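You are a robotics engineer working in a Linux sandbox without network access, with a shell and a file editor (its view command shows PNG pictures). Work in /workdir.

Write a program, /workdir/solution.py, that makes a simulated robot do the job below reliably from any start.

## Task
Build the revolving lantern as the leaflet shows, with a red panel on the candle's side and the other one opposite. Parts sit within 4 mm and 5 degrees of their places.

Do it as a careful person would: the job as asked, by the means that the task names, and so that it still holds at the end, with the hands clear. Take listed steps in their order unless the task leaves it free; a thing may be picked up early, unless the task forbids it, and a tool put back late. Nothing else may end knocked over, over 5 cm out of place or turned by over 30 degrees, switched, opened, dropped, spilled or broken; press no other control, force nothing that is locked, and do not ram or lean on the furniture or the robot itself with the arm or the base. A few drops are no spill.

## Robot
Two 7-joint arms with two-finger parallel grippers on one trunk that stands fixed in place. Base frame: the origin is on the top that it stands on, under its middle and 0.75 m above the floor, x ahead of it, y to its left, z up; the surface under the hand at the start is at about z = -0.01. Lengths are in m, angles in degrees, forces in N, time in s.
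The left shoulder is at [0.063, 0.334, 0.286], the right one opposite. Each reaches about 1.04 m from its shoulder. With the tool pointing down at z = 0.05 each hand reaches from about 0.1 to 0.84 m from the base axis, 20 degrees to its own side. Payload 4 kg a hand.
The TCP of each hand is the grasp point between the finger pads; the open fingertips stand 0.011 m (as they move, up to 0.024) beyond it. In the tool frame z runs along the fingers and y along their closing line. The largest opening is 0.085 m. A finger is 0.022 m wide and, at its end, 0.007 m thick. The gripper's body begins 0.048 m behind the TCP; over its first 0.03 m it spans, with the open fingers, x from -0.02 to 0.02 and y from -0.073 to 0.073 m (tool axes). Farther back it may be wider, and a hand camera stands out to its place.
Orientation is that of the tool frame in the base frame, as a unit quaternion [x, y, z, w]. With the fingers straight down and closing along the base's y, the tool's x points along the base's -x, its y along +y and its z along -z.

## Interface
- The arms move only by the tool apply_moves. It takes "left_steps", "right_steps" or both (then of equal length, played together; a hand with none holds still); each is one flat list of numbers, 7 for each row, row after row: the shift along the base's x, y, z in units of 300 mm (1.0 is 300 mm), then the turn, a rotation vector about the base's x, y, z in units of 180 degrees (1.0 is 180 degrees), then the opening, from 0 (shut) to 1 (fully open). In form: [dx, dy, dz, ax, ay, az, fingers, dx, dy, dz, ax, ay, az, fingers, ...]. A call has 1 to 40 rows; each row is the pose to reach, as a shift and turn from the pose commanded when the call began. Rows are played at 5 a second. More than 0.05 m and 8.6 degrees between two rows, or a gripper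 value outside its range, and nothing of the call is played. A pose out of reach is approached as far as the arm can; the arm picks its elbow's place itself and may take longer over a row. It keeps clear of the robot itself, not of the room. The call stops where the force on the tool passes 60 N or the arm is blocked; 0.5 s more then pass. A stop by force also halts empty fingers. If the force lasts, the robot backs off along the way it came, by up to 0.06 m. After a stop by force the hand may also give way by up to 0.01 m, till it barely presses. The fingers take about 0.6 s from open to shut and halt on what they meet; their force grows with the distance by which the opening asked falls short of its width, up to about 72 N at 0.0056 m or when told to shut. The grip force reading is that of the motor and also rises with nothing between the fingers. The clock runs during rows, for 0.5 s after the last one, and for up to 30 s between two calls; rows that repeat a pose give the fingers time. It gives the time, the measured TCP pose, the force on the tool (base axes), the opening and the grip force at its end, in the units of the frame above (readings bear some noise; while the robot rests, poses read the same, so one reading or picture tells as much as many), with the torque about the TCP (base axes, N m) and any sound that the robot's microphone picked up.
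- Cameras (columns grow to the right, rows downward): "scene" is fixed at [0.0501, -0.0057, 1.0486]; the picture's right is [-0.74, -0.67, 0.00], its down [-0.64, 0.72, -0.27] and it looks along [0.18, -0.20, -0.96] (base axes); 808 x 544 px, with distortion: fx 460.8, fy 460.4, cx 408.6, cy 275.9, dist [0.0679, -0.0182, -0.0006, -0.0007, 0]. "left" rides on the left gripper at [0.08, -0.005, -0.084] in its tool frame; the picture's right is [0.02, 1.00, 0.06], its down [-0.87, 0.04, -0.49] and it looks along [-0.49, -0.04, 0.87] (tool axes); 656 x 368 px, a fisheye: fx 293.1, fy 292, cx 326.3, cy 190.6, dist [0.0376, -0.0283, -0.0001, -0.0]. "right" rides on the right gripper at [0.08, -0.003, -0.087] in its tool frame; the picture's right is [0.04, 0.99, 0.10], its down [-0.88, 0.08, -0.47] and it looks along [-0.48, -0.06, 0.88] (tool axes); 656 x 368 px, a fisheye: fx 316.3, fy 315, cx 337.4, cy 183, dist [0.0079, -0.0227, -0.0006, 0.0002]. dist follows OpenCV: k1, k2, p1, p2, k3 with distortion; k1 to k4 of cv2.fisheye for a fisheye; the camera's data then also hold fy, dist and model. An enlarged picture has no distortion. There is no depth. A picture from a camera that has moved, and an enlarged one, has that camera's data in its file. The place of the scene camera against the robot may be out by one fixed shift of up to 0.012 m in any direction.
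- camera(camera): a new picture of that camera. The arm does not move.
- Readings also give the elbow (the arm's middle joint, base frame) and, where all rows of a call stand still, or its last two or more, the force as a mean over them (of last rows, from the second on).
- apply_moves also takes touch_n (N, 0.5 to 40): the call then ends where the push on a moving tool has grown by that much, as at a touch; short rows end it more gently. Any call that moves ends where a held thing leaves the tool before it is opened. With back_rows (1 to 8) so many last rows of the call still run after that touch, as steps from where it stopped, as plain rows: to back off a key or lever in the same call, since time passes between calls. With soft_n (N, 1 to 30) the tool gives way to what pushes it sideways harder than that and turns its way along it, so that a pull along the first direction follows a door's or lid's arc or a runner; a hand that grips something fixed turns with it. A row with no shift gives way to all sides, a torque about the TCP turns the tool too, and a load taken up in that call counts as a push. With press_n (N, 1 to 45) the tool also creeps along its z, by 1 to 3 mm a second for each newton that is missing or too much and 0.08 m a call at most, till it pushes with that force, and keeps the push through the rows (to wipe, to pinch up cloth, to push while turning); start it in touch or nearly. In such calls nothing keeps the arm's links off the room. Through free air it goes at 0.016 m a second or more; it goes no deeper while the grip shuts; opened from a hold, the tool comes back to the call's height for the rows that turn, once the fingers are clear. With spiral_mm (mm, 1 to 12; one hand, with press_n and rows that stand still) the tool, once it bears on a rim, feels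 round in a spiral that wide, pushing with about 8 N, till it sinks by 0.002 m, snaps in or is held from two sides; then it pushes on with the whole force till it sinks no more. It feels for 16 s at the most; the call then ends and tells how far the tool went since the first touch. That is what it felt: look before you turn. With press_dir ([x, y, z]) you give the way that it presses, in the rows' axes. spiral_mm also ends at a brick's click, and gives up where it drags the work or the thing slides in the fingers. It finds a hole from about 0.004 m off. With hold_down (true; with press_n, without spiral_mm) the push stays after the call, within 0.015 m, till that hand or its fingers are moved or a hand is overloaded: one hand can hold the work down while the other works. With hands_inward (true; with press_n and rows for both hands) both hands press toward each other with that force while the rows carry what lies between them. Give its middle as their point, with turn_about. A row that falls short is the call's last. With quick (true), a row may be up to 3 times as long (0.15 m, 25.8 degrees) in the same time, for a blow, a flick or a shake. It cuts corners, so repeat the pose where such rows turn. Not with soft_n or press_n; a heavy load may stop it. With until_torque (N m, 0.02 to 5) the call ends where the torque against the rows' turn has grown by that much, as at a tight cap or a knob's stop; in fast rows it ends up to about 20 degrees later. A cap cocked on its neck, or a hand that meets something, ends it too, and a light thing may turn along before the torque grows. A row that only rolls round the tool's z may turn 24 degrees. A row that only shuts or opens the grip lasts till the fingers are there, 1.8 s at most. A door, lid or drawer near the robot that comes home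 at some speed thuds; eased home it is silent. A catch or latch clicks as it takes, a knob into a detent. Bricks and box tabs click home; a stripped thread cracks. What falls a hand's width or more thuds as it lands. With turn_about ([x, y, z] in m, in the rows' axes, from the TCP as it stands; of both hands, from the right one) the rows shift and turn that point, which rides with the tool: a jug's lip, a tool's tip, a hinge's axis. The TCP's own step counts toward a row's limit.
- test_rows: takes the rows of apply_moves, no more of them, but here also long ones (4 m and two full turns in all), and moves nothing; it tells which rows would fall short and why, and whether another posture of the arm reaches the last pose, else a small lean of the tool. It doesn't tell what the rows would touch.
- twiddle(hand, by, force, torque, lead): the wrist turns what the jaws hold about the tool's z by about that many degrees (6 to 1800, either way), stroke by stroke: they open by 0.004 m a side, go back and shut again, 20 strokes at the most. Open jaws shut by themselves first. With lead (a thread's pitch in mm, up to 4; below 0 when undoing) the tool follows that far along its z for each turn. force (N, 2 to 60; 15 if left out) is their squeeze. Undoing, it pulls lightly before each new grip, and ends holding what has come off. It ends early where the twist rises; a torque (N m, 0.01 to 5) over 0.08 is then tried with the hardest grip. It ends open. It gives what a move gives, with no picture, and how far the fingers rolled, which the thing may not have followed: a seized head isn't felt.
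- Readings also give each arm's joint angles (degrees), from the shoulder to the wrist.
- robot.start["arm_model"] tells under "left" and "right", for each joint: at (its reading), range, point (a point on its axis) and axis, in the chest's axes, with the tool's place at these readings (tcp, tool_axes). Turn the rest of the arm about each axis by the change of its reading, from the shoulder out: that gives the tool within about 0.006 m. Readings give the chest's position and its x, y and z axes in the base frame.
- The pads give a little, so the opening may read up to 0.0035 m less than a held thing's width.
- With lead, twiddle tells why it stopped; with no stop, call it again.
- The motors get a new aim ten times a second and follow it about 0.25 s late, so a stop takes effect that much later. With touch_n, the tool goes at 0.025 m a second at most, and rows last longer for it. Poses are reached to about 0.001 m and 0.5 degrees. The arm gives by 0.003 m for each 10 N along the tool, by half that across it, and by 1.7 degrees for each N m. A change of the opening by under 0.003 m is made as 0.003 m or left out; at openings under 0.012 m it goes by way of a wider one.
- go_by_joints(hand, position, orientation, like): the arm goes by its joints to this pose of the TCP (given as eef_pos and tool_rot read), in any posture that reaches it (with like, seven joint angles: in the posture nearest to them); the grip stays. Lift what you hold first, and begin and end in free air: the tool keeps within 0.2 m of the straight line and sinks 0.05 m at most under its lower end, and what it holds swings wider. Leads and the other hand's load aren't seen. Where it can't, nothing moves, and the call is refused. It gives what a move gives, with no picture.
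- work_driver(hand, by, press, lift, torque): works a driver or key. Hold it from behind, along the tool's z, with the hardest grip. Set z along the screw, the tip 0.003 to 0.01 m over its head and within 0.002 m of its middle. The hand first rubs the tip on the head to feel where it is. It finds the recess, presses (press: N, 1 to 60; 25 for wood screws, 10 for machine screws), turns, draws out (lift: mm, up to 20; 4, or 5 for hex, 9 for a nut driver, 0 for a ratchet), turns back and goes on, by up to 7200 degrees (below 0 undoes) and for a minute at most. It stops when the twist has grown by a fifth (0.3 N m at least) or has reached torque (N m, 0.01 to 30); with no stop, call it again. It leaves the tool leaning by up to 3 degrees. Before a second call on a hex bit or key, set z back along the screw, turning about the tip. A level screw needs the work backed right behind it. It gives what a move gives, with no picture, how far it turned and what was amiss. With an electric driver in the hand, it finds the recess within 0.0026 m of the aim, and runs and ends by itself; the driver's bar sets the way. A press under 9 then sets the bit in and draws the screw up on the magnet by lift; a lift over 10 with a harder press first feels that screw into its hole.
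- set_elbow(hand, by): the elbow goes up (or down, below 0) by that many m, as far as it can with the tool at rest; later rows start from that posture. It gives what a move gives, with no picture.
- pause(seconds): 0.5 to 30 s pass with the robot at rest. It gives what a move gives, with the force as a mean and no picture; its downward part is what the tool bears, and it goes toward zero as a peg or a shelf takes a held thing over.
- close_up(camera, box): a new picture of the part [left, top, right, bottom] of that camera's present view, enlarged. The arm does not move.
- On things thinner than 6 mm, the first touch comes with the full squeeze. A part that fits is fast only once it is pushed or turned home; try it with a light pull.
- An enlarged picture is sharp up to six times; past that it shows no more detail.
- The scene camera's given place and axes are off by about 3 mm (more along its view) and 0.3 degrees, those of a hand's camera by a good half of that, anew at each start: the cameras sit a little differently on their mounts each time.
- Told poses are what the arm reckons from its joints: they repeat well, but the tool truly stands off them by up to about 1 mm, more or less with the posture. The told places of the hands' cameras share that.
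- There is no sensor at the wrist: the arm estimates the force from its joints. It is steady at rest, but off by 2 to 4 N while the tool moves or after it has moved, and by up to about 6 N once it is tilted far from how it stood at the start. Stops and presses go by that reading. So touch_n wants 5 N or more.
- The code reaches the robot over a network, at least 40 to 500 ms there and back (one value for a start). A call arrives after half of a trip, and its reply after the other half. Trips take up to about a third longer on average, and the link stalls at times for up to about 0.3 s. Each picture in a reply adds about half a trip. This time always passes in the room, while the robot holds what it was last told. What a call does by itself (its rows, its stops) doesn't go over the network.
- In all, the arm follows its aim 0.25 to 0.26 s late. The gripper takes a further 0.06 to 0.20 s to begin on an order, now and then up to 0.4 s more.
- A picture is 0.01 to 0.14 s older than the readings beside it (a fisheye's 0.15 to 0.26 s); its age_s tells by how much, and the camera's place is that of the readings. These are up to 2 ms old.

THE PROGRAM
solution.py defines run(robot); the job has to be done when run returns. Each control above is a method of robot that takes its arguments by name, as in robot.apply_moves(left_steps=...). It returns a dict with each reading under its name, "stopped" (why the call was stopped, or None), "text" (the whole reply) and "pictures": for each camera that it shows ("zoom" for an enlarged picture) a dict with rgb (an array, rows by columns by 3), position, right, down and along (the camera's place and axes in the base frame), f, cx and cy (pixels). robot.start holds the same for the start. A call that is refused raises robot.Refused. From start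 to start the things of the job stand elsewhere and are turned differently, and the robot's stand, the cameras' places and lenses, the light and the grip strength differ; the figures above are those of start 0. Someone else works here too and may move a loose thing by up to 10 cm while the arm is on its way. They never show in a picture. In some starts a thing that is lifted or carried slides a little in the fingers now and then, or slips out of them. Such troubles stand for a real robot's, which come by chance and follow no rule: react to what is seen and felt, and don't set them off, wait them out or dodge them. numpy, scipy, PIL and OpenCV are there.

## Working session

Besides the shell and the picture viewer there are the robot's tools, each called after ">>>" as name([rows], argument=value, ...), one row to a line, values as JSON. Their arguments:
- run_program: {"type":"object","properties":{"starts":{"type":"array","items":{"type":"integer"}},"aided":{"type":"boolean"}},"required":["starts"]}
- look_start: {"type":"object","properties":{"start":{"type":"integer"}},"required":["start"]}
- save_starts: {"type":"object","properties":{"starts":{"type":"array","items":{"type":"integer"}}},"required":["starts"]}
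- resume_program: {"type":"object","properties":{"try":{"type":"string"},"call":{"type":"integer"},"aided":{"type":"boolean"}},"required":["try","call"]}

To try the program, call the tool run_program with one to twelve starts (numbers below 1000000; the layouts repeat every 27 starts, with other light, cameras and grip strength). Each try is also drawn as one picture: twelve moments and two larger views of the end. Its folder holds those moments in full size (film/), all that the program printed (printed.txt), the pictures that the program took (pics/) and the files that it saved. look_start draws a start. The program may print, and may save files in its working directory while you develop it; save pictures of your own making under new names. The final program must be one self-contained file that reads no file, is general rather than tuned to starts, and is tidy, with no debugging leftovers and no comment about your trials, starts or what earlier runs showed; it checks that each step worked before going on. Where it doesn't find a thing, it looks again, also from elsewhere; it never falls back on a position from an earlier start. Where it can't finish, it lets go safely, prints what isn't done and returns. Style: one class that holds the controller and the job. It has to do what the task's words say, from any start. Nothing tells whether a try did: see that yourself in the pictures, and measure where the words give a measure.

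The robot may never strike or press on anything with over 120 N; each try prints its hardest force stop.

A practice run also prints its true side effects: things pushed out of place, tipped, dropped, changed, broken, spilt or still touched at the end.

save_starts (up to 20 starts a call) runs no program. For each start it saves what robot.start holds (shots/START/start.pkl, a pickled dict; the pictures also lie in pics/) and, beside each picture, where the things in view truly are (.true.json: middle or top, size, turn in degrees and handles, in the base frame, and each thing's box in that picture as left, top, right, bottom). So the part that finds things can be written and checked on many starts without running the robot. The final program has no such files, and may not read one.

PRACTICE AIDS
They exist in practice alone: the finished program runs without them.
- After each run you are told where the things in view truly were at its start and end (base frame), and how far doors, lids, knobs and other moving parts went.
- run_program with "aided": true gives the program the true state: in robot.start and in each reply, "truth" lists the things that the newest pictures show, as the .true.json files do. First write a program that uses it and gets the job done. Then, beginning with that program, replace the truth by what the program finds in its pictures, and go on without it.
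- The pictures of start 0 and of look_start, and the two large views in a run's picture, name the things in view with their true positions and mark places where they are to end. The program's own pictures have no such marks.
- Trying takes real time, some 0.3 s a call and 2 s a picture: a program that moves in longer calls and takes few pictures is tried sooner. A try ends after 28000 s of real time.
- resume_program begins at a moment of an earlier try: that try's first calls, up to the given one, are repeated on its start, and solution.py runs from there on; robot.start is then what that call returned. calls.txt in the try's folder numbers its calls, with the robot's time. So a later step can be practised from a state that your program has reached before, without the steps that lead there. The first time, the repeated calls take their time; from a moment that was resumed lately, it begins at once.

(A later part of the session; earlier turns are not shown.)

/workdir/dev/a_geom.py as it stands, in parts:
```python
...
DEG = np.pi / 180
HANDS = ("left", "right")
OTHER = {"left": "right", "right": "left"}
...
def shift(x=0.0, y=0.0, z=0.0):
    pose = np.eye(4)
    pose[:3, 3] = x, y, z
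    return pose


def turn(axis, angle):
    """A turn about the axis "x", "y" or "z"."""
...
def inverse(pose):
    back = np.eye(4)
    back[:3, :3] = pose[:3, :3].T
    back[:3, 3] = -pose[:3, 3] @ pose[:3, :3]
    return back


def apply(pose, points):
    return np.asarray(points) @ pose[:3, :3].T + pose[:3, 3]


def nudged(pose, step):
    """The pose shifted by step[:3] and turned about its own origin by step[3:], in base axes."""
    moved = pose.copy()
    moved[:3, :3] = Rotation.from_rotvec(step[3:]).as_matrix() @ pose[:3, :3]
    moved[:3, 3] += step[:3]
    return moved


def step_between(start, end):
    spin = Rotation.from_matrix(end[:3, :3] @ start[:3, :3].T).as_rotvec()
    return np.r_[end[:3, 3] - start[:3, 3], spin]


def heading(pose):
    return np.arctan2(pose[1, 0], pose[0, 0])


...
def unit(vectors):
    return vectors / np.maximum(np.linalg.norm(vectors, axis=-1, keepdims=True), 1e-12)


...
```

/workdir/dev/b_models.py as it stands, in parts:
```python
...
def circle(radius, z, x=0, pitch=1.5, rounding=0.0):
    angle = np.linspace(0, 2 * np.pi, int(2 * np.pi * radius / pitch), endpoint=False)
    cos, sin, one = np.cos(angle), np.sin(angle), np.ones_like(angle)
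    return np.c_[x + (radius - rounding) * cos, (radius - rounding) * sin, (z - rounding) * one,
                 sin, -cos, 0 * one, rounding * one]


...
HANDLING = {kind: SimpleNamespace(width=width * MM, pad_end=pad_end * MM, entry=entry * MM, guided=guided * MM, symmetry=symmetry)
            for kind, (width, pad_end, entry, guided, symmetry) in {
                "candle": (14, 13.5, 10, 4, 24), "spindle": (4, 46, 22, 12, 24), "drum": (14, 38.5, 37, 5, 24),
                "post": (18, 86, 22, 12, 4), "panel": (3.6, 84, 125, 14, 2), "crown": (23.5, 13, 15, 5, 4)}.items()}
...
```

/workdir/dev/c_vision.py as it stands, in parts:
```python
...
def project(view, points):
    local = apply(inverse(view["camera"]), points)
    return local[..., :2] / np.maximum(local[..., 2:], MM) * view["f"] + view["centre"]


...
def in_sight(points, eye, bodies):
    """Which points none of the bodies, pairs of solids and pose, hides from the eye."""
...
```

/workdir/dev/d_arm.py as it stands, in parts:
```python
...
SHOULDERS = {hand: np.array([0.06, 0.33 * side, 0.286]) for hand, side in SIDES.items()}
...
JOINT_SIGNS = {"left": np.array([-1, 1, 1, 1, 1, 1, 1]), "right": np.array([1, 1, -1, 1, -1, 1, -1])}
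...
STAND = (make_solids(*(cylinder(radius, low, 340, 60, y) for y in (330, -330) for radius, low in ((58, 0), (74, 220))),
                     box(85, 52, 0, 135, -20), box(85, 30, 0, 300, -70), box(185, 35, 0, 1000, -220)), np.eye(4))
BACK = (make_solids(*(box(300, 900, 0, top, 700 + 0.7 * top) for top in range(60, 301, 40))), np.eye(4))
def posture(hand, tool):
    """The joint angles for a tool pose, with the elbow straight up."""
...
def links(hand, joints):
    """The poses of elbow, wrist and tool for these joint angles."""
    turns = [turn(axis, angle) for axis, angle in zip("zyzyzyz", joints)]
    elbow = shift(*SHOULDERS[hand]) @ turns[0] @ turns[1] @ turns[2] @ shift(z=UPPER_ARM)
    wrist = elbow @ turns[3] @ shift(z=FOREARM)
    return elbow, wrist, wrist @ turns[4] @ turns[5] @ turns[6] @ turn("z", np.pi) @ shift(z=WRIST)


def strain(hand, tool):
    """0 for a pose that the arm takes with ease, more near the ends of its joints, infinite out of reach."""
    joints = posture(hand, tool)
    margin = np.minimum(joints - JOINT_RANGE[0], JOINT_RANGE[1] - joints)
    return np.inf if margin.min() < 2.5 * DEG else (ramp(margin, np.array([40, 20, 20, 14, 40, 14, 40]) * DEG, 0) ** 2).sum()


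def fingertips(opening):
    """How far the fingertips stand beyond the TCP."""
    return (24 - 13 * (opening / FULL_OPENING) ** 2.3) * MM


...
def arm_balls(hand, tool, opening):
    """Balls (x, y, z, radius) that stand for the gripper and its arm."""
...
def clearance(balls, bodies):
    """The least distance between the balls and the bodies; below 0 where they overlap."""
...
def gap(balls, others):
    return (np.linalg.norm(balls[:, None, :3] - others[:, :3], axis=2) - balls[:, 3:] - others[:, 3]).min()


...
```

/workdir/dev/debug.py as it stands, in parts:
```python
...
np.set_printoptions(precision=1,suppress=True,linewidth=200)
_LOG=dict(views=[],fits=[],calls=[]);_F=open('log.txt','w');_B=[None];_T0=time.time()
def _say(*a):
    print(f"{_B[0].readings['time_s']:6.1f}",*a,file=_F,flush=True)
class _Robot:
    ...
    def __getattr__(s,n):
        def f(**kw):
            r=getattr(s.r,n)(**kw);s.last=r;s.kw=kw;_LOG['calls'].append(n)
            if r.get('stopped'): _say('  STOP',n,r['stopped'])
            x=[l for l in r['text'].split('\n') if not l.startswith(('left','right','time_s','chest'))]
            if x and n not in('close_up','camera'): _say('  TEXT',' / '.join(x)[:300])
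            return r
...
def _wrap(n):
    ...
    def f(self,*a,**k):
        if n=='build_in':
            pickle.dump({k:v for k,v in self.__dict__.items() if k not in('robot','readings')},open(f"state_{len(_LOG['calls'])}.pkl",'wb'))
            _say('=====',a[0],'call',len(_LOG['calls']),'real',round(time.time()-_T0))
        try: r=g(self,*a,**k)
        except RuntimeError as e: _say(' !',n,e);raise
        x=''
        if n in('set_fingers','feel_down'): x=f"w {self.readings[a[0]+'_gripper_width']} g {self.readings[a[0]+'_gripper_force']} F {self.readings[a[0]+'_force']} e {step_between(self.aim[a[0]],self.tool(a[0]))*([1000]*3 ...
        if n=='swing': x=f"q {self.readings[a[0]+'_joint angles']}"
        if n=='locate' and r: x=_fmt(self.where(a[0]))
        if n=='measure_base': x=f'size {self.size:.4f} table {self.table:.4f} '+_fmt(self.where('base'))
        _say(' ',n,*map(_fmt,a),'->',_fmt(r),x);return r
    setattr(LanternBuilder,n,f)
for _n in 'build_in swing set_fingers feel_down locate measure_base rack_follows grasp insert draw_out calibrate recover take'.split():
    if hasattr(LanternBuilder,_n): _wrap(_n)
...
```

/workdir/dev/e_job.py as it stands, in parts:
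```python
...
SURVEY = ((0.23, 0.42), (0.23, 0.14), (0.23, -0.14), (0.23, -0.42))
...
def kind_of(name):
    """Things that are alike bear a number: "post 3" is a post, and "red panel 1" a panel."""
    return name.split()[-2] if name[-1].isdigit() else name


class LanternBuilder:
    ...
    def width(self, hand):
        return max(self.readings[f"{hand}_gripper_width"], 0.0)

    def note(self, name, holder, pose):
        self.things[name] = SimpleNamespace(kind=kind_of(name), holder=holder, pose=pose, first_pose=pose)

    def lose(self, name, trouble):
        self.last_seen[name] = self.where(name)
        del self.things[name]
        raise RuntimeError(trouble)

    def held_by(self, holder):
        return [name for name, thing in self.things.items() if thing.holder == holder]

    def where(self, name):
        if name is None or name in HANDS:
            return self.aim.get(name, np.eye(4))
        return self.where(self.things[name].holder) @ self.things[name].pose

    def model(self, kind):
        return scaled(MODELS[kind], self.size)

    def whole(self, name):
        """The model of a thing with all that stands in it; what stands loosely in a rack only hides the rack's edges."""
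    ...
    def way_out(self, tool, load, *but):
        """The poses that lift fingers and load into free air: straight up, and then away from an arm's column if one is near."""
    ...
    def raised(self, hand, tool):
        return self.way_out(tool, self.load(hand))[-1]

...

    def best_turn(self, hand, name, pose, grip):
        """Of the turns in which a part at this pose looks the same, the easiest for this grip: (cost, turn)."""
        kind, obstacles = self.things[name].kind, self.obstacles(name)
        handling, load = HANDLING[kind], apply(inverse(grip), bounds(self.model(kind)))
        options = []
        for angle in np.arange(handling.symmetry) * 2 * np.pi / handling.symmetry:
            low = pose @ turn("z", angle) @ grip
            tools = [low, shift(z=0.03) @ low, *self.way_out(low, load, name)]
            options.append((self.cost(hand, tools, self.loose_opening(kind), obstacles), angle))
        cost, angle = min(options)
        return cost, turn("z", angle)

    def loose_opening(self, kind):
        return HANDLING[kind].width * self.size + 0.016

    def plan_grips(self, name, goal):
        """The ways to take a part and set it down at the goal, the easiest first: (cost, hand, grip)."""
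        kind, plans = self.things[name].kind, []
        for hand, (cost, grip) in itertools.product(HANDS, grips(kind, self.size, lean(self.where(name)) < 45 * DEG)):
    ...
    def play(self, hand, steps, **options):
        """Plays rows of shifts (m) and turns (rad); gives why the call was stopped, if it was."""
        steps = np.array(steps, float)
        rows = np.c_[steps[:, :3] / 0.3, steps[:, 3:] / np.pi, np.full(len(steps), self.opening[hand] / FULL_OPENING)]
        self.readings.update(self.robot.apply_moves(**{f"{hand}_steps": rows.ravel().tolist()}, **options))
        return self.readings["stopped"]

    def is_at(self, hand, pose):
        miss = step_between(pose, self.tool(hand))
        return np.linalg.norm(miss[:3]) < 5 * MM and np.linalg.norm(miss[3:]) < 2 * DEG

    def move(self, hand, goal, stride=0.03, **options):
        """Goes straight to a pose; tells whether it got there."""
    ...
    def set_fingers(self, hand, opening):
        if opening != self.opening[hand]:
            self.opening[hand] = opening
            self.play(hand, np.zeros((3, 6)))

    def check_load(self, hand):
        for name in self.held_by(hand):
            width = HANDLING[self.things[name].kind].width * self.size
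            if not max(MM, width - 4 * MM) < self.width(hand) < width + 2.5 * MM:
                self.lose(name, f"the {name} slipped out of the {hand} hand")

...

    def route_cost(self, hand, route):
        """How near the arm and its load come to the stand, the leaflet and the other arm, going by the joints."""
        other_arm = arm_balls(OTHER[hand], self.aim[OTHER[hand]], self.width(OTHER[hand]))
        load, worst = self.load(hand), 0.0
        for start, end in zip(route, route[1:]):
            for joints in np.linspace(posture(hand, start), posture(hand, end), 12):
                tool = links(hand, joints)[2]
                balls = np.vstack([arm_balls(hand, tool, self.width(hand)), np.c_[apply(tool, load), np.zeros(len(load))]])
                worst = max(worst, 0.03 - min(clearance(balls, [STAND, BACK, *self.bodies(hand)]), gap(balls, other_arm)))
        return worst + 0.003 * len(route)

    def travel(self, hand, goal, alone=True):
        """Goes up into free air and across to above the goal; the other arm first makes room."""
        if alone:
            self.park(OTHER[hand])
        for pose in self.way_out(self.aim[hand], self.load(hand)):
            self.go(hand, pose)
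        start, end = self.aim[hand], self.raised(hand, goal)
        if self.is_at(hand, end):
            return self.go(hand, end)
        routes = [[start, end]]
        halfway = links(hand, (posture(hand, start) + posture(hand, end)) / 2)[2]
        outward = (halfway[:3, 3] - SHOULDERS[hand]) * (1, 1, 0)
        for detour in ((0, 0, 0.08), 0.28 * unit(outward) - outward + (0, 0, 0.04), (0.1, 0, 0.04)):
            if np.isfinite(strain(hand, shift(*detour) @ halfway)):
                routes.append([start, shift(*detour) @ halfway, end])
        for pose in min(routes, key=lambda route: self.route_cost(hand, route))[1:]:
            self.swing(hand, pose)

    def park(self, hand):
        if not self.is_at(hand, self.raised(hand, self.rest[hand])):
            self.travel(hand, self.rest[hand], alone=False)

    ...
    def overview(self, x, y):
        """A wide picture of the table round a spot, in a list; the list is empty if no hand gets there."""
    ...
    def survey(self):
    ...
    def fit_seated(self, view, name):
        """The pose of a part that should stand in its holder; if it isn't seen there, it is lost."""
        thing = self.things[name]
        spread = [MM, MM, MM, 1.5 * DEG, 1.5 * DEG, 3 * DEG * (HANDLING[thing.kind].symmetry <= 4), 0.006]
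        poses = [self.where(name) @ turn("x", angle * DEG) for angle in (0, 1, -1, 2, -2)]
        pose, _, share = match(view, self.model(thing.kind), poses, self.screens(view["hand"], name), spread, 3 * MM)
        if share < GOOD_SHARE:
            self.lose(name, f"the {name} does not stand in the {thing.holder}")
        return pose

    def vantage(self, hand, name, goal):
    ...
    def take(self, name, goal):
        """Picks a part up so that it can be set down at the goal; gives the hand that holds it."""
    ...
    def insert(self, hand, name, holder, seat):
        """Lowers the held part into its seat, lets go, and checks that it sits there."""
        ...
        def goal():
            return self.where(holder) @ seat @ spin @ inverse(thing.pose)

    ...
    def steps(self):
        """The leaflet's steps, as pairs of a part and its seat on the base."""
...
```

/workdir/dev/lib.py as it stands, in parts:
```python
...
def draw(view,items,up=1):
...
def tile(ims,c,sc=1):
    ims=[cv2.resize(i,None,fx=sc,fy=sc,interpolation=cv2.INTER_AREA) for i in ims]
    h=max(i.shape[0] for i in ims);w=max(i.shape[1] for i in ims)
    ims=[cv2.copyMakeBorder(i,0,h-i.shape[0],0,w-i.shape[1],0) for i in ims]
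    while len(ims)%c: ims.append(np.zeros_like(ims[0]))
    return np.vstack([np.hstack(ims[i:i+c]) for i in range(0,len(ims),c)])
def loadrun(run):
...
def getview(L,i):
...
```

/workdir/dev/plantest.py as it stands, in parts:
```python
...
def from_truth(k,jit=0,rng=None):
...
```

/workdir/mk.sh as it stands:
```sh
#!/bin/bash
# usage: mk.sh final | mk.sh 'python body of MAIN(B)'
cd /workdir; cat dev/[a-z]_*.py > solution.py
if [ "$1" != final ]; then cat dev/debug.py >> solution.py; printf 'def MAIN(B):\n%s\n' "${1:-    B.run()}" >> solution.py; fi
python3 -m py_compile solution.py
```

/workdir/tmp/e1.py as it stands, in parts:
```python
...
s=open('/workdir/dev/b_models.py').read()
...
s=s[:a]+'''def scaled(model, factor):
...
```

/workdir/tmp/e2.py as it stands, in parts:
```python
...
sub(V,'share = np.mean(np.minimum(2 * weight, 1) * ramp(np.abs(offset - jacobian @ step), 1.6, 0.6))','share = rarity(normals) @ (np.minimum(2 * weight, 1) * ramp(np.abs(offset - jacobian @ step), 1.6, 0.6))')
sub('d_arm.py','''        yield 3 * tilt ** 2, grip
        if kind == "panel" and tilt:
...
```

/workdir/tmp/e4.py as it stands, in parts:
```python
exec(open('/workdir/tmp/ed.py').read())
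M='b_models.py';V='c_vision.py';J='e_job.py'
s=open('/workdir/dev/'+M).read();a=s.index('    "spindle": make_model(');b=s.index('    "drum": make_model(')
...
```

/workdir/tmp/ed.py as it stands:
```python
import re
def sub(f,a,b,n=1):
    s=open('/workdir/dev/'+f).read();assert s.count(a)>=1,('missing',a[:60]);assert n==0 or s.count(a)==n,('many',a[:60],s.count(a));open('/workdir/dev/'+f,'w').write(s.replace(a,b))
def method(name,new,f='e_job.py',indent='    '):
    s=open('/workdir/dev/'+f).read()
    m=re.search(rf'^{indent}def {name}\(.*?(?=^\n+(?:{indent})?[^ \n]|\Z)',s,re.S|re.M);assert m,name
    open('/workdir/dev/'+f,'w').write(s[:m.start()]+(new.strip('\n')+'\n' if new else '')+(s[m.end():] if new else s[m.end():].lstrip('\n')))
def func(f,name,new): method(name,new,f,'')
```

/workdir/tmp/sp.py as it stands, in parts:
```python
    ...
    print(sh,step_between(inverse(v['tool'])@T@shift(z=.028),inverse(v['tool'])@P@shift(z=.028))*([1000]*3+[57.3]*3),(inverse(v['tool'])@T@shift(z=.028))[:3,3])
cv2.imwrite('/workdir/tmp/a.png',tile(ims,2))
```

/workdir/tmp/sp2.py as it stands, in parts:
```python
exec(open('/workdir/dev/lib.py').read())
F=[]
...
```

```bash
cd /workdir && rm -rf dev_bak017 && cp -r dev dev_bak017 && python3 - <<'E'
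exec(open('tmp/ed.py').read())
func('b_models.py','bounds','''
def bounds(model, count=2):
    """The corners of the box round a model, or a grid of more points in it."""
    middles, halves = model["solids"][:, :3], model["solids"][:, 3:6]
    return np.array(list(itertools.product(*np.linspace((middles - halves).min(0), (middles + halves).max(0), count).T)))
''')
sub('d_arm.py','''def fingertips(opening):''','''def joint_path(hand, start, end, count):
    """The poses that the tool passes when the arm goes by its joints."""
    return [links(hand, joints)[2] for joints in np.linspace(posture(hand, start), posture(hand, end), count)]


def level_paths(hand, start, end):
    """Ways across, as close poses, on which the tool turns about the vertical and tilts no more than it has to."""
    way = (end - start)[:3, 3]
    least = np.angle(complex(*end[:2, 1]) / complex(*start[:2, 1]))
    for spin, bow in itertools.product((least, least - np.copysign(2 * np.pi, least)), (0, 0.07, 0.14, -0.07)):
        tilt = step_between(start, turn("z", -spin) @ end)[3:]
        count = max((np.linalg.norm(way) + 2 * abs(bow)) / 0.025, (abs(spin) + np.linalg.norm(tilt)) / (5 * DEG))
        path = [nudged(nudged(start, np.r_[bow * np.sin(np.pi * part), 0, 0, part * tilt]), part * np.r_[way, 0, 0, spin])
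                for part in np.linspace(0, 1, int(count) + 2)]
        jumps = np.diff([posture(hand, pose) for pose in path], axis=0)
        if np.abs(jumps).max() < 16 * DEG and np.isfinite(sum(strain(hand, pose) for pose in path[1:-1])):
            yield path


def fingertips(opening):''')
method('load','''
    def load(self, hand, count=2):
        """The corners of what the hand holds, or more points of it, in the tool frame."""
        return np.vstack([np.zeros((0, 3)), *(apply(self.things[name].pose, bounds(self.whole(name), count))
                                              for name in self.held_by(hand))])
''')
method('swing','''
    def follow(self, hand, path):
        """Goes through close poses, with the load."""
        for first in range(1, len(path), 30):
            leg = path[first:first + 30]
            stopped = self.play(hand, [step_between(self.aim[hand], pose) for pose in leg])
            arrived = not stopped and self.is_at(hand, leg[-1])
            self.aim[hand] = leg[-1] if arrived else self.tool(hand)
            self.check_arrival(hand, arrived)

    def swing(self, hand, goal):
        """Goes to a pose by the joints; where that call is refused, goes the same way in rows."""
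        try:
            self.readings.update(self.robot.go_by_joints(
                hand=hand, position=goal[:3, 3].tolist(), orientation=Rotation.from_matrix(goal[:3, :3]).as_quat().tolist(),
                like=(posture(hand, goal) * JOINT_SIGNS[hand] / DEG).tolist()))
            self.aim[hand] = goal if self.is_at(hand, goal) else self.tool(hand)
            self.check_arrival(hand, self.is_at(hand, goal))
        except self.robot.Refused:
            turning = np.abs(posture(hand, goal) - posture(hand, self.aim[hand])).sum()
            self.follow(hand, joint_path(hand, self.aim[hand], goal, int(turning / (3 * DEG)) + 2))
''')
method('go','''
    def check_arrival(self, hand, arrived):
        self.check_load(hand)
        if not arrived:
            raise RuntimeError(f"the {hand} hand did not get where it was sent")

    def go(self, hand, goal, stride=0.03):
        """A straight move that has to arrive, with its load."""
        self.check_arrival(hand, self.move(hand, goal, stride))
''')
method('route_cost','''
    def risk(self, hand, path):
        """How near the arm and its load come to anything on a path: 0 far from it, 1 where they touch."""
        other_arm = arm_balls(OTHER[hand], self.aim[OTHER[hand]], self.width(OTHER[hand]))
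        load, bodies, rooms = self.load(hand, 5), [STAND, *self.bodies(hand)], []
        for tool in path[1:-1:1 + len(path) // 30]:
            balls = np.vstack([arm_balls(hand, tool, self.width(hand)), np.c_[apply(tool, load), np.full(len(load), 0.01)]])
            rooms.append(min(clearance(balls, bodies), gap(balls, other_arm), 0.02 + 0.3 * clearance(balls, [BACK])))
        return (np.maximum(1 - np.array(rooms) / 0.04, 0) ** 8).sum() ** 0.25

    def detours(self, hand, start, end):
        """Lists of the poses at which the arm may halt when it goes by its joints."""
        yield []
        for count, reach, ahead, up in itertools.product((1, 2), (0.2, 0.3), (0, 0.1), (0, 0.08)):
            halts = []
            for pose in joint_path(hand, start, end, count + 2)[1:-1]:
                outward = (pose[:3, 3] - SHOULDERS[hand]) * (1, 1, 0)
                outward = unit(outward) * max(0.0, reach - np.linalg.norm(outward))
                rise = max(0.0, (start + end)[2, 3] / 2 - pose[2, 3])
                halts.append(shift(z=up) @ self.raised(hand, shift(*(outward + (ahead, 0, rise))) @ pose))
            if np.isfinite(sum(strain(hand, pose) for pose in halts)):
                yield halts

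    def cross(self, hand, end):
        """Goes to another pose in free air by the safest way; a load is kept level where that can be done."""
        start, options = self.aim[hand], []
        for path in level_paths(hand, start, end) if self.held_by(hand) else ():
            options.append((self.risk(hand, path) + 0.002 * len(path) - 0.25, path, []))
        for halts in self.detours(hand, start, end):
            if any(option[0] < 0.05 * len(halts) + 0.03 for option in options):
                break
            route = [start, *halts, end]
            path = [pose for leg in zip(route, route[1:]) for pose in joint_path(hand, *leg, 24 // len(route[1:]))]
            options.append((self.risk(hand, path) + 0.05 * len(halts), [], route[1:]))
        risk, path, halts = min(options, key=lambda option: option[0])
        if risk > 1.5:
            raise RuntimeError(f"the {hand} hand finds no free way")
        self.follow(hand, path)
        for pose in halts:
            self.swing(hand, pose)
''')
method('travel','''
    def travel(self, hand, goal, alone=True):
        """Goes up into free air and across to above the goal; the other arm first makes room."""
        if alone:
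            self.park(OTHER[hand])
        for pose in self.way_out(self.aim[hand], self.load(hand)):
            self.go(hand, pose)
        end = self.raised(hand, goal)
        if not self.is_at(hand, end):
            self.cross(hand, end)
        self.go(hand, end)
''')
method('best_turn','''
    def best_turn(self, hand, name, pose, grip):
        """Of the turns in which a part at this pose looks the same, the easiest for this grip: (cost, turn)."""
        kind, obstacles = kind_of(name), self.obstacles(name)
        handling, corners = HANDLING[kind], bounds(self.model(kind))
        options = []
        for angle in np.arange(handling.symmetry) * 2 * np.pi / handling.symmetry:
            low = pose @ turn("z", angle) @ grip
            tools = [low, shift(z=0.035) @ low, *self.way_out(low, apply(inverse(grip), corners), name)]
            cost = self.cost(hand, tools, self.loose_opening(kind), obstacles)
            if np.isfinite(cost) and clearance(arm_balls(hand, low, handling.width * self.size), obstacles) < 0:
                cost = np.inf
            if np.isfinite(cost):
                cost += 4 * (1 - in_sight(apply(pose, corners), (tools[1] @ self.mount[hand])[:3, 3], obstacles).mean()) ** 3
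            options.append((cost, angle))
        cost, angle = min(options)
        return cost, turn("z", angle)
''')
sub('e_job.py','''            self.lose(name, f"the {name} does not stand in the {thing.holder}")
        return pose
''','''            self.lose(name, f"the {name} does not stand in the {thing.holder}")
        return pose @ turn("z", heading(poses[0]) - heading(pose))
''')
E
cat > dev/dry.py <<'E'
# kinematic dry run of the whole job with a perfect fake robot:  dry.py first count [jitter]
exec(open('/workdir/dev/plantest.py').read().split("if __name__")[0])
class Fake:
    class Refused(Exception): pass
    def __init__(s,B): s.B=B;s.P={h:B.tool(h) for h in HANDS};s.w={h:.085 for h in HANDS};s.next=None
    def out(s,stopped=None):
        r=dict(stopped=stopped)
        for h in HANDS: r.update({h+'_eef_pos':s.P[h][:3,3],h+'_tool_rot':Rotation.from_matrix(s.P[h][:3,:3]).as_quat(),h+'_gripper_width':s.w[h],h+'_gripper_force':40,h+'_joint angles':posture(h,s.P[h])*JOINT_SIGNS[h]/DEG})
        return r
    def apply_moves(s,**k):
        for h in HANDS:
            if h+'_steps' in k:
                R=np.array(k[h+'_steps']).reshape(-1,7);assert len(R)<=40
                Ps=[s.P[h]]+[nudged(s.P[h],r[:6]*([.3]*3+[np.pi]*3)) for r in R]
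                for a,b in zip(Ps,Ps[1:]):
                    d=step_between(a,b);assert np.linalg.norm(d[:3])<=.05 and np.linalg.norm(d[3:])<=8.6*DEG,d
                if k.get('press_dir')==[0,0,1]: Ps[-1]=shift(z=.04)@Ps[-1]
                s.P[h]=Ps[-1];o=R[-1,6]*.085
                if o>0: s.w[h]=o;s.__dict__['shut'+h]=False
                elif not s.__dict__.get('shut'+h): s.w[h]=max(0,s.w[h]-.016) if s.w[h]<.05 and s.B.grasping else 0;s.__dict__['shut'+h]=True
        return s.out()
    def go_by_joints(s,hand,position,orientation,like):
        s.P[hand]=shift(*position);s.P[hand][:3,:3]=Rotation.from_quat(orientation).as_matrix();return s.out()
class Dry(LanternBuilder):
    grasping=False
    def snap(s,hand,points): return dict(hand=hand)
    def refit(s,*a): return True
    def fit_held(s,*a): pass
    def fit_seated(s,v,name,*a): return s.where(name)
    def rack_follows(s,hand,seat): return s.held_by(hand)==['post 4']
    def grasp(s,hand,name,grip,*a,**k):
        s.grasping=True;super().grasp(hand,name,grip,*a,**k);s.grasping=False
        s.notes.append(f"{name[:2]}:{hand[0]}{np.degrees(np.arcsin(s.aim[hand][2,0])):.0f}")
    def feel_down(s,hand,goal,stride=.004):
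        if s.opening[hand]==0 and not s.held_by(hand): s.move(hand,shift(z=.008)@goal);return .008
        return super().feel_down(hand,goal,stride)
    def follow(s,hand,path):
        if path: s.chk(hand,path,'L')
        super().follow(hand,path)
    def swing(s,hand,goal):
        s.chk(hand,joint_path(hand,s.aim[hand],goal,14),'J');super().swing(hand,goal)
    def chk(s,hand,path,t):
        o=arm_balls(OTHER[hand],s.aim[OTHER[hand]],.08);ld=s.load(hand,6);r=[]
        for T in path[1:-1]:
            b=np.vstack([arm_balls(hand,T,s.width(hand)),np.c_[apply(T,ld),0*ld[:,0]]]);r.append((clearance(b,s.bodies(hand)),clearance(b,[STAND]),gap(b,o),clearance(b,[BACK])+.03))
        if t=='J' and len(ld): s.notes.append('(J)')
        if r and np.min(r)<.012: s.notes.append(f'{t}{np.rint(np.min(r,0)*1000).astype(int)}')
def dry(k,jit):
    B=from_truth(k%14);B.__class__=Dry;B.robot=Fake(B);B.notes=[];B.sorted_racks={'post rack','panel rack'};rng=np.random.default_rng(k)
    for n in B.held_by(None) if jit else ():
        for _ in range(30):
            P=nudged(B.where(n),np.r_[rng.uniform(-jit,jit,2),0,0,0,rng.uniform(-1,1)*(3 if n in('crown','base') else .3)])
            pts=apply(P,bounds(B.whole(n),7))
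            if clearance(np.c_[pts,0*pts[:,0]],[STAND,*B.bodies(n)])>.012 and pts[:,0].max()<.45: B.note(n,None,P);break
    return B
if __name__=='__main__':
  a,n=int(sys.argv[1]),int(sys.argv[2]);jit=float(sys.argv[3]) if sys.argv[3:] else 0
  for k in range(a,a+n):
    B=dry(k,jit);t0=time.time()
    try:
        for h in HANDS: B.park(h)
        for sp in SURVEY: B.overview(*sp)
        for name,seat in B.steps():
            if name in B.things: B.insert(B.take(name,B.where('base')@seat),name,'base',seat)
    except RuntimeError as e: B.notes.append('FAIL '+str(e))
    print(k,*B.notes,round(time.time()-t0),flush=True)
E
export OMP_NUM_THREADS=1 OPENBLAS_NUM_THREADS=1; (python3 dev/dry.py 0 7 > tmp/d0.txt 2>&1 & python3 dev/dry.py 7 7 > tmp/d1.txt 2>&1; wait); cat tmp/d0.txt tmp/d1.txt
```

```text
derived from 5
0 ca:l36 sp:l12 dr:r12 po:r-24 po:r12 po:l-0 po:l12 po:r12 re:r12 ye:r12 ye:r-24 re:r-36 cr:r12 28
derived from 5
1 ca:r24 sp:r24 dr:l12 po:l-12 po:l12 po:l12 po:l12 po:r12 re:r12 ye:r12 ye:r12 re:r12 cr:r12 26
derived from 5
2 ca:l12 sp:r12 dr:l12 po:l-24 po:r12 po:r12 po:r-0 po:r-0 re:r12 ye:r12 ye:r12 re:r12 cr:r12 29
3 ca:l12 sp:r-0 dr:l12 po:r12 po:r12 po:l12 po:r12 po:r-0 re:r12 ye:r24 ye:r24 re:r-36 cr:r12 30
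4 ca:l24 sp:r-0 dr:l12 po:r12 po:r12 po:r12 po:r12 po:r12 re:r12 ye:r12 ye:r-0 re:r12 cr:r12 28
derived from 5
panels derived from 4
5 ca:l12 sp:l-24 dr:r12 po:l-0 po:l12 po:l12 po:l-24 J[ 80   8 171  41] po:r36 L[106   9  42 226] re:l12 ye:l12 ye:l12 re:l12 cr:r12 25
6 ca:l12 sp:r12 dr:l12 po:r24 po:r12 po:r12 po:l12 po:r12 re:r12 ye:r-24 ye:l36 re:l54 cr:r12 30
derived from 5
7 ca:r-12 sp:r-12 dr:r12 po:r-12 po:r12 po:r12 po:r12 po:r12 re:r12 ye:r-12 ye:r-12 re:r24 cr:r12 27
panels derived from 4
8 ca:r24 sp:r-12 dr:r12 po:r-24 po:l12 po:r12 po:r12 po:r12 re:r12 ye:r-12 ye:r12 re:r24 cr:r-12 (J) (J) 27
9 ca:l12 sp:l-12 dr:l12 po:l12 po:l12 po:l24 po:l-12 po:r24 re:r12 ye:r-0 ye:l12 re:r-0 cr:r12 26
derived from 5
panels derived from 4
10 ca:l24 sp:r-0 dr:l12 po:r-12 po:l12 po:r-0 po:r12 po:r12 re:r12 ye:r-12 ye:r12 re:r36 cr:r12 28
11 ca:l12 sp:r12 dr:l12 po:r36 (J) (J) (J) J[ 79  10 227 348] po:r12 po:r-0 po:r-0 po:r-0 re:r24 ye:r-12 ye:r-0 re:r12 cr:r12 28
derived from 5
12 ca:r-24 sp:r12 dr:l12 po:l12 po:l12 po:l12 po:r12 po:r12 re:r12 ye:r12 ye:l24 re:l24 cr:r12 31
13 ca:l12 sp:r24 dr:l12 po:l-24 po:l-24 po:r12 po:r12 po:r12 re:r12 ye:r12 ye:l12 re:l12 cr:r-12 27
```

```bash
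cd /workdir && python3 - <<'E'
exec(open('tmp/ed.py').read())
sub('e_job.py','''            options.append((cost, angle))
''','''            options.append((cost + 0.06 * np.abs(posture(hand, low) - posture(hand, self.aim[hand])).max(), angle))
''')
sub('debug.py','''            r=getattr(s.r,n)(**kw);''','''            for h in HANDS:
                if _DROP and h+'_steps' in kw and _DROP[0] in _B[0].held_by(h) and 'press_n' not in kw:
                    R=np.array(kw[h+'_steps']).reshape(-1,7);d=np.cumsum(np.linalg.norm(np.diff(np.vstack([[0,0,0],R[:,:3]*.3]),axis=0),axis=1))
                    if d[-1]>_DROP[1]:
                        i=np.argmax(d>_DROP[1]);R=np.vstack([R,R[-1:],R[-1:]])[:i+3];R[i:,6]=(_B[0].width(h)+.014)/.085;kw[h+'_steps']=R.ravel().tolist();_say('  INJECT',_DROP[0],_B[0].aim[h][:3,3]*1000+R[i,:3]*300);_DROP.clear()
                        _B[0].aim[h]=nudged(_B[0].aim[h],R[-1,:6]*([.3]*3+[np.pi]*3));kw.pop('touch_n',0)
                    else: _DROP[1]-=d[-1]
            r=getattr(s.r,n)(**kw);''')
sub('debug.py',"_B=[None];","_B=[None];_DROP=[];")
sub('debug.py',"if n=='swing': x=f\"q {self.readings[a[0]+'_joint angles']}\"","if n=='follow' and not a[1]: return\n        if n in('swing','follow'): x=f\"q {self.readings[a[0]+'_joint angles']} dq {abs(posture(a[0],self.aim[a[0]])*JOINT_SIGNS[a[0]]/DEG-self.readings[a[0]+'_joint angles']).max():.0f}\"")
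sub('debug.py',"'build_in swing ","'build_in swing follow ")
E
cat > tmp/main_drop.py <<'E'
    B.survey();rng=np.random.default_rng(int(B.size*1e7))
    TN={'candle':'short candle','spindle':'spindle','drum':'fish drum','post':'lantern post','panel':'panel','crown':'lantern crown'};_LOG['drops']=[]
    for name,seat in list(B.steps()):
        if name in('post 1','post 4','yellow panel 1','red panel 2'): continue
        try:
            _DROP[:]=[name,rng.uniform(0.05,0.38)]
            B.insert(B.take(name,B.where('base')@seat),name,'base',seat);_DROP.clear()
        except RuntimeError as e:
            _DROP.clear()
            for h in HANDS: B.set_fingers(h,0.085)
            if name in B.things: print(name,e);B.things.pop(name);continue
            x,y=B.last_seen[name][:2,3];n=len(_LOG['views'])
            B.overview(x,y-0.1);B.overview(x,y+0.1)
            _LOG['drops'].append(dict(name=name,last=B.last_seen[name],views=list(range(n,len(_LOG['views']))),things=pickle.dumps(B.things)))
E
./mk.sh "$(cat tmp/main_drop.py)"; python3 -c "
import pickle;L=pickle.load(open('/workdir/runs/017_start13/log.pkl','rb'));print([t for t in L['views'][-1]['truth'] if 'post' in t['name']][:3])"
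```

```text
[{'name': 'lantern post', 'centre': [0.315, 0.053, 0.005], 'size': [0.017, 0.017, 0.142], 'yaw': -138.0, 'tilt': 90, 'foot_top_z': [-0.004, 0.014]}, {'name': 'lantern post', 'centre': [0.157, 0.151, 0.073], 'size': [0.017, 0.017, 0.142], 'yaw': 88.0, 'tilt': 0, 'foot_top_z': [0.002, 0.144]}, {'name': 'lantern post', 'centre': [0.143, -0.074, 0.073], 'size': [0.017, 0.017, 0.142], 'yaw': -1.0, 'tilt': 0, 'foot_top_z': [0.002, 0.144]}]
```

>>> run_program(starts=[27,30,33,34,37,40], aided=true)

```text
start 27: the program ran to its end; ended at 445 s after 219 calls; force stops 0; side effects: none; picture: runs/018_start27/film.png
truly, at the start (base frame, m): lantern base middle [0.136, -0.167, 0.011], turned -94.0 degrees; lantern post middle [0.21, 0.192, 0.075], turned 179.0 degrees; lantern post middle [0.21, 0.138, 0.075], turned -177.0 degrees; lantern post middle [0.21, 0.085, 0.075], turned 90.0 degrees; lantern post middle [0.211, 0.032, 0.075], turned -2.0 degrees; spindle middle [0.211, -0.021, 0.046], turned 99.0 degrees; short candle middle [0.095, 0.013, 0.007], turned 166.0 degrees; fish drum middle [0.307, -0.17, 0.019], turned -19.0 degrees; red panel middle [0.277, -0.367, 0.052], turned 78.0 degrees; yellow panel middle [0.361, -0.386, 0.052], turned 78.0 degrees; yellow panel middle [0.236, -0.359, 0.052], turned -102.0 degrees; red panel middle [0.319, -0.377, 0.052], turned -102.0 degrees; lantern crown middle [0.279, -0.604, 0.012], turned -14.0 degrees; panel rack middle [0.299, -0.372, 0.003], turned -102.0 degrees; stack of craft paper middle [0.526, -0.622, -0.004], turned -71.0 degrees; leaflet middle [0.58, -0.175, 0.12], turned -87.0 degrees
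truly, at the end (base frame, m): lantern base middle [0.136, -0.167, 0.011], turned -94.0 degrees; lantern post middle [0.21, 0.192, 0.075], turned 179.0 degrees; lantern post middle [0.239, 0.037, 0.03], turned -179.0 degrees; lantern post middle [0.21, 0.085, 0.075], turned 90.0 degrees; lantern post middle [0.211, 0.032, 0.075], turned -2.0 degrees; spindle middle [0.175, -0.081, 0.028], turned 178.0 degrees; short candle middle [0.089, -0.01, -0.002], turned 167.0 degrees; fish drum middle [0.304, -0.145, 0.019], turned 13.0 degrees; red panel middle [0.32, -0.211, 0.015], turned 173.0 degrees; yellow panel middle [0.423, -0.399, 0.007], turned 77.0 degrees; yellow panel middle [0.236, -0.358, 0.052], turned -103.0 degrees; red panel middle [0.319, -0.377, 0.052], turned -103.0 degrees; lantern crown middle [0.298, -0.584, 0.012], turned -3.0 degrees
real 399 cpu 38

start 30: the program ran to its end; ended at 435 s after 221 calls; force stops 0; side effects: none; picture: runs/018_start30/film.png
truly, at the start (base frame, m): lantern base middle [0.331, -0.161, 0.015], turned -119.0 degrees; lantern post middle [0.18, 0.129, 0.073], turned 85.0 degrees; lantern post middle [0.179, 0.082, 0.073], turned 89.0 degrees; lantern post middle [0.178, 0.034, 0.073], turned 87.0 degrees; lantern post middle [0.176, -0.062, 0.073], turned -91.0 degrees; spindle middle [0.177, -0.014, 0.047], turned 173.0 degrees; short candle middle [0.416, 0.171, 0.012], turned 99.0 degrees; fish drum middle [0.345, 0.352, 0.023], turned 169.0 degrees; red panel middle [0.207, -0.375, 0.052], turned 102.0 degrees; yellow panel middle [0.169, -0.383, 0.052], turned 102.0 degrees; yellow panel middle [0.244, -0.367, 0.052], turned 102.0 degrees; red panel middle [0.284, -0.359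, 0.052], turned 102.0 degrees; lantern crown middle [0.264, -0.565, 0.016], turned -120.0 degrees; stack of craft paper middle [0.637, -0.58, 0.003], turned -72.0 degrees; leaflet middle [0.592, -0.094, 0.136], turned -74.0 degrees; post rack middle [0.178, 0.034, 0.01], turned -91.0 degrees
truly, at the end (base frame, m): lantern base middle [0.331, -0.161, 0.015], turned -119.0 degrees; lantern post middle [0.18, 0.129, 0.073], turned 85.0 degrees; lantern post middle [0.227, 0.134, 0.005], turned 104.0 degrees; lantern post middle [0.358, -0.045, 0.005], turned 101.0 degrees; lantern post middle [0.176, -0.062, 0.073], turned -91.0 degrees; spindle middle [0.189, 0.001, 0.056], turned 158.0 degrees; short candle middle [0.434, 0.158, 0.003], turned 53.0 degrees; fish drum middle [0.369, 0.232, 0.023], turned 170.0 degrees; red panel middle [0.205, -0.376, 0.052], turned 101.0 degrees; yellow panel middle [0.232, -0.218, 0.018], turned -174.0 degrees; yellow panel middle [0.244, -0.367, 0.052], turned 101.0 degrees; red panel middle [0.283, -0.359, 0.052], turned 101.0 degrees; lantern crown middle [0.193, -0.529, 0.016], turned -83.0 degrees
real 389 cpu 37

start 33: the program ran to its end; ended at 429 s after 225 calls; force stops 0; side effects: none; picture: runs/018_start33/film.png
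truly, at the start (base frame, m): lantern base middle [0.333, -0.122, 0.018], turned 104.0 degrees; lantern post middle [0.174, 0.231, 0.081], turned -75.0 degrees; lantern post middle [0.191, 0.181, 0.081], turned -68.0 degrees; lantern post middle [0.243, 0.031, 0.082], turned -161.0 degrees; lantern post middle [0.226, 0.081, 0.081], turned 20.0 degrees; spindle middle [0.209, 0.131, 0.052], turned 112.0 degrees; short candle middle [0.414, 0.029, 0.014], turned -44.0 degrees; fish drum middle [0.132, -0.172, 0.026], turned 45.0 degrees; red panel middle [0.191, -0.322, 0.059], turned -92.0 degrees; yellow panel middle [0.149, -0.321, 0.059], turned -92.0 degrees; yellow panel middle [0.273, -0.325, 0.059], turned 88.0 degrees; red panel middle [0.233, -0.324, 0.059], turned 88.0 degrees; lantern crown middle [0.378, -0.538, 0.019], turned -17.0 degrees; leaflet middle [0.578, -0.193, 0.139], turned -82.0 degrees; post rack middle [0.209, 0.131, 0.012], turned -71.0 degrees; panel rack middle [0.211, -0.323, 0.01], turned -92.0 degrees
truly, at the end (base frame, m): lantern base middle [0.333, -0.122, 0.018], turned 104.0 degrees; lantern post middle [0.173, 0.23, 0.081], turned -75.0 degrees; lantern post middle [0.188, -0.105, 0.007], turned 1.0 degrees; lantern post middle [0.242, 0.031, 0.081], turned -161.0 degrees; lantern post middle [0.309, -0.085, 0.037], turned -172.0 degrees; spindle middle [0.208, 0.131, 0.052], turned 114.0 degrees; short candle middle [0.353, -0.067, 0.035], turned 125.0 degrees; fish drum middle [0.133, -0.181, 0.026], turned 23.0 degrees; red panel middle [0.248, -0.145, 0.026], turned 0.0 degrees; yellow panel middle [0.149, -0.321, 0.059], turned -92.0 degrees; yellow panel middle [0.418, -0.235, 0.017], turned 79.0 degrees; red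 panel middle [0.233, -0.324, 0.059], turned 88.0 degrees; lantern crown middle [0.372, -0.519, 0.019], turned -10.0 degrees
real 396 cpu 40

start 34: the program ran to its end; ended at 470 s after 207 calls; force stops 0; side effects: none; picture: runs/018_start34/film.png
truly, at the start (base frame, m): lantern base middle [0.279, -0.274, 0.016], turned -88.0 degrees; lantern post middle [0.204, 0.06, 0.072], turned 63.0 degrees; lantern post middle [0.183, 0.018, 0.072], turned 63.0 degrees; lantern post middle [0.161, -0.023, 0.072], turned -114.0 degrees; lantern post middle [0.119, -0.107, 0.072], turned 153.0 degrees; spindle middle [0.14, -0.065, 0.047], turned 127.0 degrees; short candle middle [0.429, -0.099, 0.013], turned -44.0 degrees; fish drum middle [0.326, -0.058, 0.023], turned -101.0 degrees; red panel middle [0.182, -0.437, 0.052], turned -101.0 degrees; yellow panel middle [0.29, -0.458, 0.052], turned 79.0 degrees; yellow panel middle [0.256, -0.451, 0.052], turned -101.0 degrees; red panel middle [0.219, -0.444, 0.052], turned 79.0 degrees; lantern crown middle [0.302, -0.663, 0.017], turned 169.0 degrees; leaflet middle [0.604, -0.274, 0.122], turned -80.0 degrees; mosquito coil box middle [0.677, 0.138, 0.056], turned -95.0 degrees; panel rack middle [0.236, -0.448, 0.009], turned -101.0 degrees
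truly, at the end (base frame, m): lantern base middle [0.279, -0.274, 0.016], turned -88.0 degrees; lantern post middle [0.204, 0.059, 0.072], turned 63.0 degrees; lantern post middle [0.224, -0.161, 0.019], turned -19.0 degrees; lantern post middle [0.198, -0.163, 0.006], turned -18.0 degrees; lantern post middle [0.118, -0.108, 0.072], turned 153.0 degrees; spindle middle [0.139, -0.066, 0.047], turned 127.0 degrees; short candle middle [0.326, -0.177, 0.004], turned -162.0 degrees; fish drum middle [0.32, -0.087, 0.023], turned -102.0 degrees; red panel middle [0.181, -0.436, 0.052], turned -100.0 degrees; yellow panel middle [0.36, -0.465, 0.0], turned 82.0 degrees; yellow panel middle [0.253, -0.448, 0.052], turned -100.0 degrees; red panel middle [0.217, -0.442, 0.052], turned 80.0 degrees; lantern crown middle [0.364, -0.488, 0.029], turned 171.0 degrees
real 398 cpu 35

start 37: the program ran to its end; ended at 422 s after 217 calls; force stops 0; side effects: none; picture: runs/018_start37/film.png
truly, at the start (base frame, m): lantern base middle [0.261, -0.212, 0.02], turned -92.0 degrees; lantern post middle [0.111, -0.134, 0.083], turned -95.0 degrees; lantern post middle [0.13, 0.076, 0.083], turned 177.0 degrees; lantern post middle [0.121, -0.029, 0.083], turned 177.0 degrees; lantern post middle [0.116, -0.081, 0.083], turned 85.0 degrees; spindle middle [0.125, 0.023, 0.054], turned 128.0 degrees; short candle middle [0.429, 0.0, 0.016], turned 2.0 degrees; fish drum middle [0.347, 0.165, 0.028], turned -33.0 degrees; red panel middle [0.28, -0.425, 0.061], turned 73.0 degrees; yellow panel middle [0.323, -0.438, 0.061], turned 73.0 degrees; yellow panel middle [0.2, -0.401, 0.061], turned 73.0 degrees; red panel middle [0.242, -0.414, 0.061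], turned 73.0 degrees; lantern crown middle [0.239, -0.669, 0.021], turned -151.0 degrees; mosquito coil box middle [0.705, 0.065, 0.057], turned -88.0 degrees; leaflet middle [0.548, -0.276, 0.124], turned -92.0 degrees; panel rack middle [0.261, -0.42, 0.012], turned -107.0 degrees
truly, at the end (base frame, m): lantern base middle [0.261, -0.212, 0.02], turned -92.0 degrees; lantern post middle [0.111, -0.133, 0.083], turned -95.0 degrees; lantern post middle [0.13, 0.076, 0.083], turned 177.0 degrees; lantern post middle [0.314, -0.063, 0.009], turned -37.0 degrees; lantern post middle [0.265, -0.101, 0.026], turned 99.0 degrees; spindle middle [0.207, 0.01, 0.008], turned 87.0 degrees; short candle middle [0.442, 0.021, 0.007], turned -28.0 degrees; fish drum middle [0.367, 0.174, 0.028], turned 7.0 degrees; red panel middle [0.281, -0.425, 0.061], turned 73.0 degrees; yellow panel middle [0.386, -0.44, 0.016], turned 78.0 degrees; yellow panel middle [0.2, -0.401, 0.061], turned 73.0 degrees; red panel middle [0.342, -0.294, 0.029], turned 18.0 degrees; lantern crown middle [0.239, -0.669, 0.021], turned -152.0 degrees
real 365 cpu 36

start 40: the program ran to its end; ended at 503 s after 213 calls; force stops 0; side effects: none; picture: runs/018_start40/film.png
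truly, at the start (base frame, m): lantern base middle [0.198, -0.021, 0.015], turned 89.0 degrees; lantern post middle [0.162, 0.296, 0.073], turned -92.0 degrees; lantern post middle [0.157, 0.151, 0.073], turned 88.0 degrees; lantern post middle [0.164, 0.344, 0.073], turned -95.0 degrees; lantern post middle [0.159, 0.199, 0.073], turned 174.0 degrees; spindle middle [0.161, 0.247, 0.046], turned 70.0 degrees; short candle middle [0.284, 0.236, 0.012], turned 62.0 degrees; fish drum middle [0.344, 0.157, 0.022], turned 118.0 degrees; red panel middle [0.208, -0.191, 0.052], turned -87.0 degrees; yellow panel middle [0.17, -0.193, 0.052], turned -87.0 degrees; yellow panel middle [0.285, -0.187, 0.052], turned 93.0 degrees; red panel middle [0.247, -0.189, 0.052], turned -87.0 degrees; lantern crown middle [0.233, -0.438, 0.016], turned -92.0 degrees; leaflet middle [0.549, 0.008, 0.133], turned -99.0 degrees; stack of craft paper middle [0.5, -0.468, 0.003], turned -114.0 degrees; panel rack middle [0.228, -0.19, 0.008], turned -87.0 degrees
truly, at the end (base frame, m): lantern base middle [0.198, -0.021, 0.015], turned 89.0 degrees; lantern post middle [0.149, 0.301, 0.086], turned -92.0 degrees; lantern post middle [0.157, 0.151, 0.073], turned 88.0 degrees; lantern post middle [0.164, 0.344, 0.073], turned -94.0 degrees; lantern post middle [0.159, 0.199, 0.073], turned 178.0 degrees; spindle middle [0.161, 0.247, 0.046], turned 68.0 degrees; short candle middle [0.304, 0.225, 0.003], turned 61.0 degrees; fish drum middle [0.234, 0.034, 0.049], turned 92.0 degrees; red panel middle [0.231, -0.145, 0.069], turned -88.0 degrees; yellow panel middle [0.169, -0.194, 0.052], turned -87.0 degrees; yellow panel middle [0.286, -0.188, 0.052], turned 93.0 degrees;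 red panel middle [0.247, -0.189, 0.052], turned -87.0 degrees; lantern crown middle [0.299, -0.377, 0.016], turned -94.0 degrees
spindle the fingers did not shut on the spindle as they should
real 423 cpu 37
```

```bash
cd /workdir && grep -h ' follow ' runs/018*/log.txt | sed 's/.*dq//' | tr '\n' ' '; echo; grep -B8 -m1 'did not shut' runs/018_start40/log.txt | cut -c1-170; cat > dev/drops.py <<'E'
exec(open('/workdir/dev/lib.py').read())
def dropped(pat='018*'):
    for r in sorted(glob.glob('/workdir/runs/'+pat)):
        L=loadrun(os.path.basename(r))
        for d in L['drops']:
            n=d['name'];key=n[:-2] if n[-1].isdigit() else n
            old=[t['centre'] for v in L['views'][:d['views'][0]] for t in v['truth'] or [] if t['name'].endswith(key)]
            new=[t for i in d['views'] for t in L['views'][i]['truth'] if t['name'].endswith(key)]
            ds=[min(np.linalg.norm(np.subtract(t['centre'],o)) for o in old) for t in new]
            yield L,d,(new[int(np.argmax(ds))] if max(ds,default=0)>0.004 else None)
if __name__=='__main__':
  ims=[]
  for L,d,t in dropped():
    if t is None: print(L['run'],d['name'],'home');continue
    v=getview(L,d['views'][0]);c=project(v,np.array(t['centre']));h=int(v['f']*0.11/0.55)
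    im=cv2.getRectSubPix(draw(v,[]),(2*h,2*h),tuple(c));im=cv2.resize(im,(180,180),interpolation=cv2.INTER_AREA)
    cv2.putText(im,f"{L['run'][-2:]} {d['name'][:5]} t{t.get('tilt')}",(2,12),0,0.42,(255,255,255),1);cv2.circle(im,(90,90),2,(0,255,0),-1);ims.append((kind_of(d['name']),im))
  ims.sort(key=lambda p:p[0]);cv2.imwrite('/workdir/tmp/a.png',tile([i for _,i in ims],7))
E
python3 dev/drops.py
```

```text
 26  234.8  ! follow the drum slipped out of the right hand  273.3  ! follow the post 2 slipped out of the right hand  384.8  ! follow the red panel 1 slipped out of the right hand  430.8  ! follow the crown slipped out of the right hand  209.7  ! follow the drum slipped out of the left hand  283.9  ! follow the post 3 slipped out of the right hand  371.7  ! follow the yellow panel 2 slipped out of the right hand  416.7  ! follow the crown slipped out of the right hand  124.8  ! follow the candle slipped out of the left hand  255.2  ! follow the post 2 slipped out of the right hand  288.4  ! follow the post 3 slipped out of the right hand  326.9  ! follow the yellow panel 2 slipped out of the right hand  375.8  ! follow the red panel 1 slipped out of the left hand  415.0  ! follow the crown slipped out of the right hand  130.3  ! follow the candle slipped out of the right hand  209.2  ! follow the drum slipped out of the right hand  254.7  ! follow the post 2 slipped out of the right hand  317.8  ! follow the post 3 slipped out of the right hand  457.9  ! follow the crown slipped out of the right hand  154.7  ! follow the spindle slipped out of the right hand  231.6  ! follow the post 2 slipped out of the left hand  273.1  ! follow the post 3 slipped out of the right hand  316.7  ! follow the yellow panel 2 slipped out of the right hand  367.3  ! follow the red panel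 1 slipped out of the right hand  233.6  ! follow the drum slipped out of the left hand  433.7  ! follow the red panel 1 slipped out of the left hand  480.5  ! follow the crown slipped out of the right hand 
 160.2   set_fingers right 0.0199 -> None w 0.0195 g 0.2 F [-0.5, 0.3, -0.6] e [-0.1  0.4  0.1  0.   0.1  0.1]
 164.8   swing left <280.0 620.0 360.0 y-0.0 t-0.0> -> None q [-48.3, 6.8, 5.5, 89.4, -0.7, 83.8, 53.6] dq 6
 171.7   swing right <171.6 229.8 217.4 y88.3 t24.0> -> None q [73.5, 25.6, -3.4, 96.1, -6.2, 35.3, 16.6] dq 3
 173.1    fit#100 v14 refit post rack share 0.98 size 1.001 d [ 0.6 -0.3  0.1] [-0. -0. -0.]
 179.7    fit#101 v15 refit post rack share 0.98 size 1.001 d [0.3 0.3 0.1] [-0.  0. -0.]
 181.8    fit#102 v15 fit_seated spindle share 0.67 size 0.999 d [-0.1 -0.9  0. ] [0.2 0.3 0. ]
 185.8   feel_down right <160.3 239.9 93.2 y88.2 t24.2> -> -0.0004 w 0.0195 g 0.1 F [-0.4, 1.4, -0.3] e [-0.2  0.2 -0.4 -0.3 -0.2  0.1]
 187.8   set_fingers right 0.0000 -> None w 0.0173 g 49.5 F [-0.6, 1.2, -0.1] e [-0.4  0.4  0.4 -0.   0.4  0.2]
 187.8  ! grasp the fingers did not shut on the spindle as they should
018_start27 post 3 home
018_start30 red panel 1 home
018_start33 spindle home
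018_start34 spindle home
018_start34 red panel 1 home
018_start37 crown home
018_start40 post 3 home
018_start40 yellow panel 2 home
```

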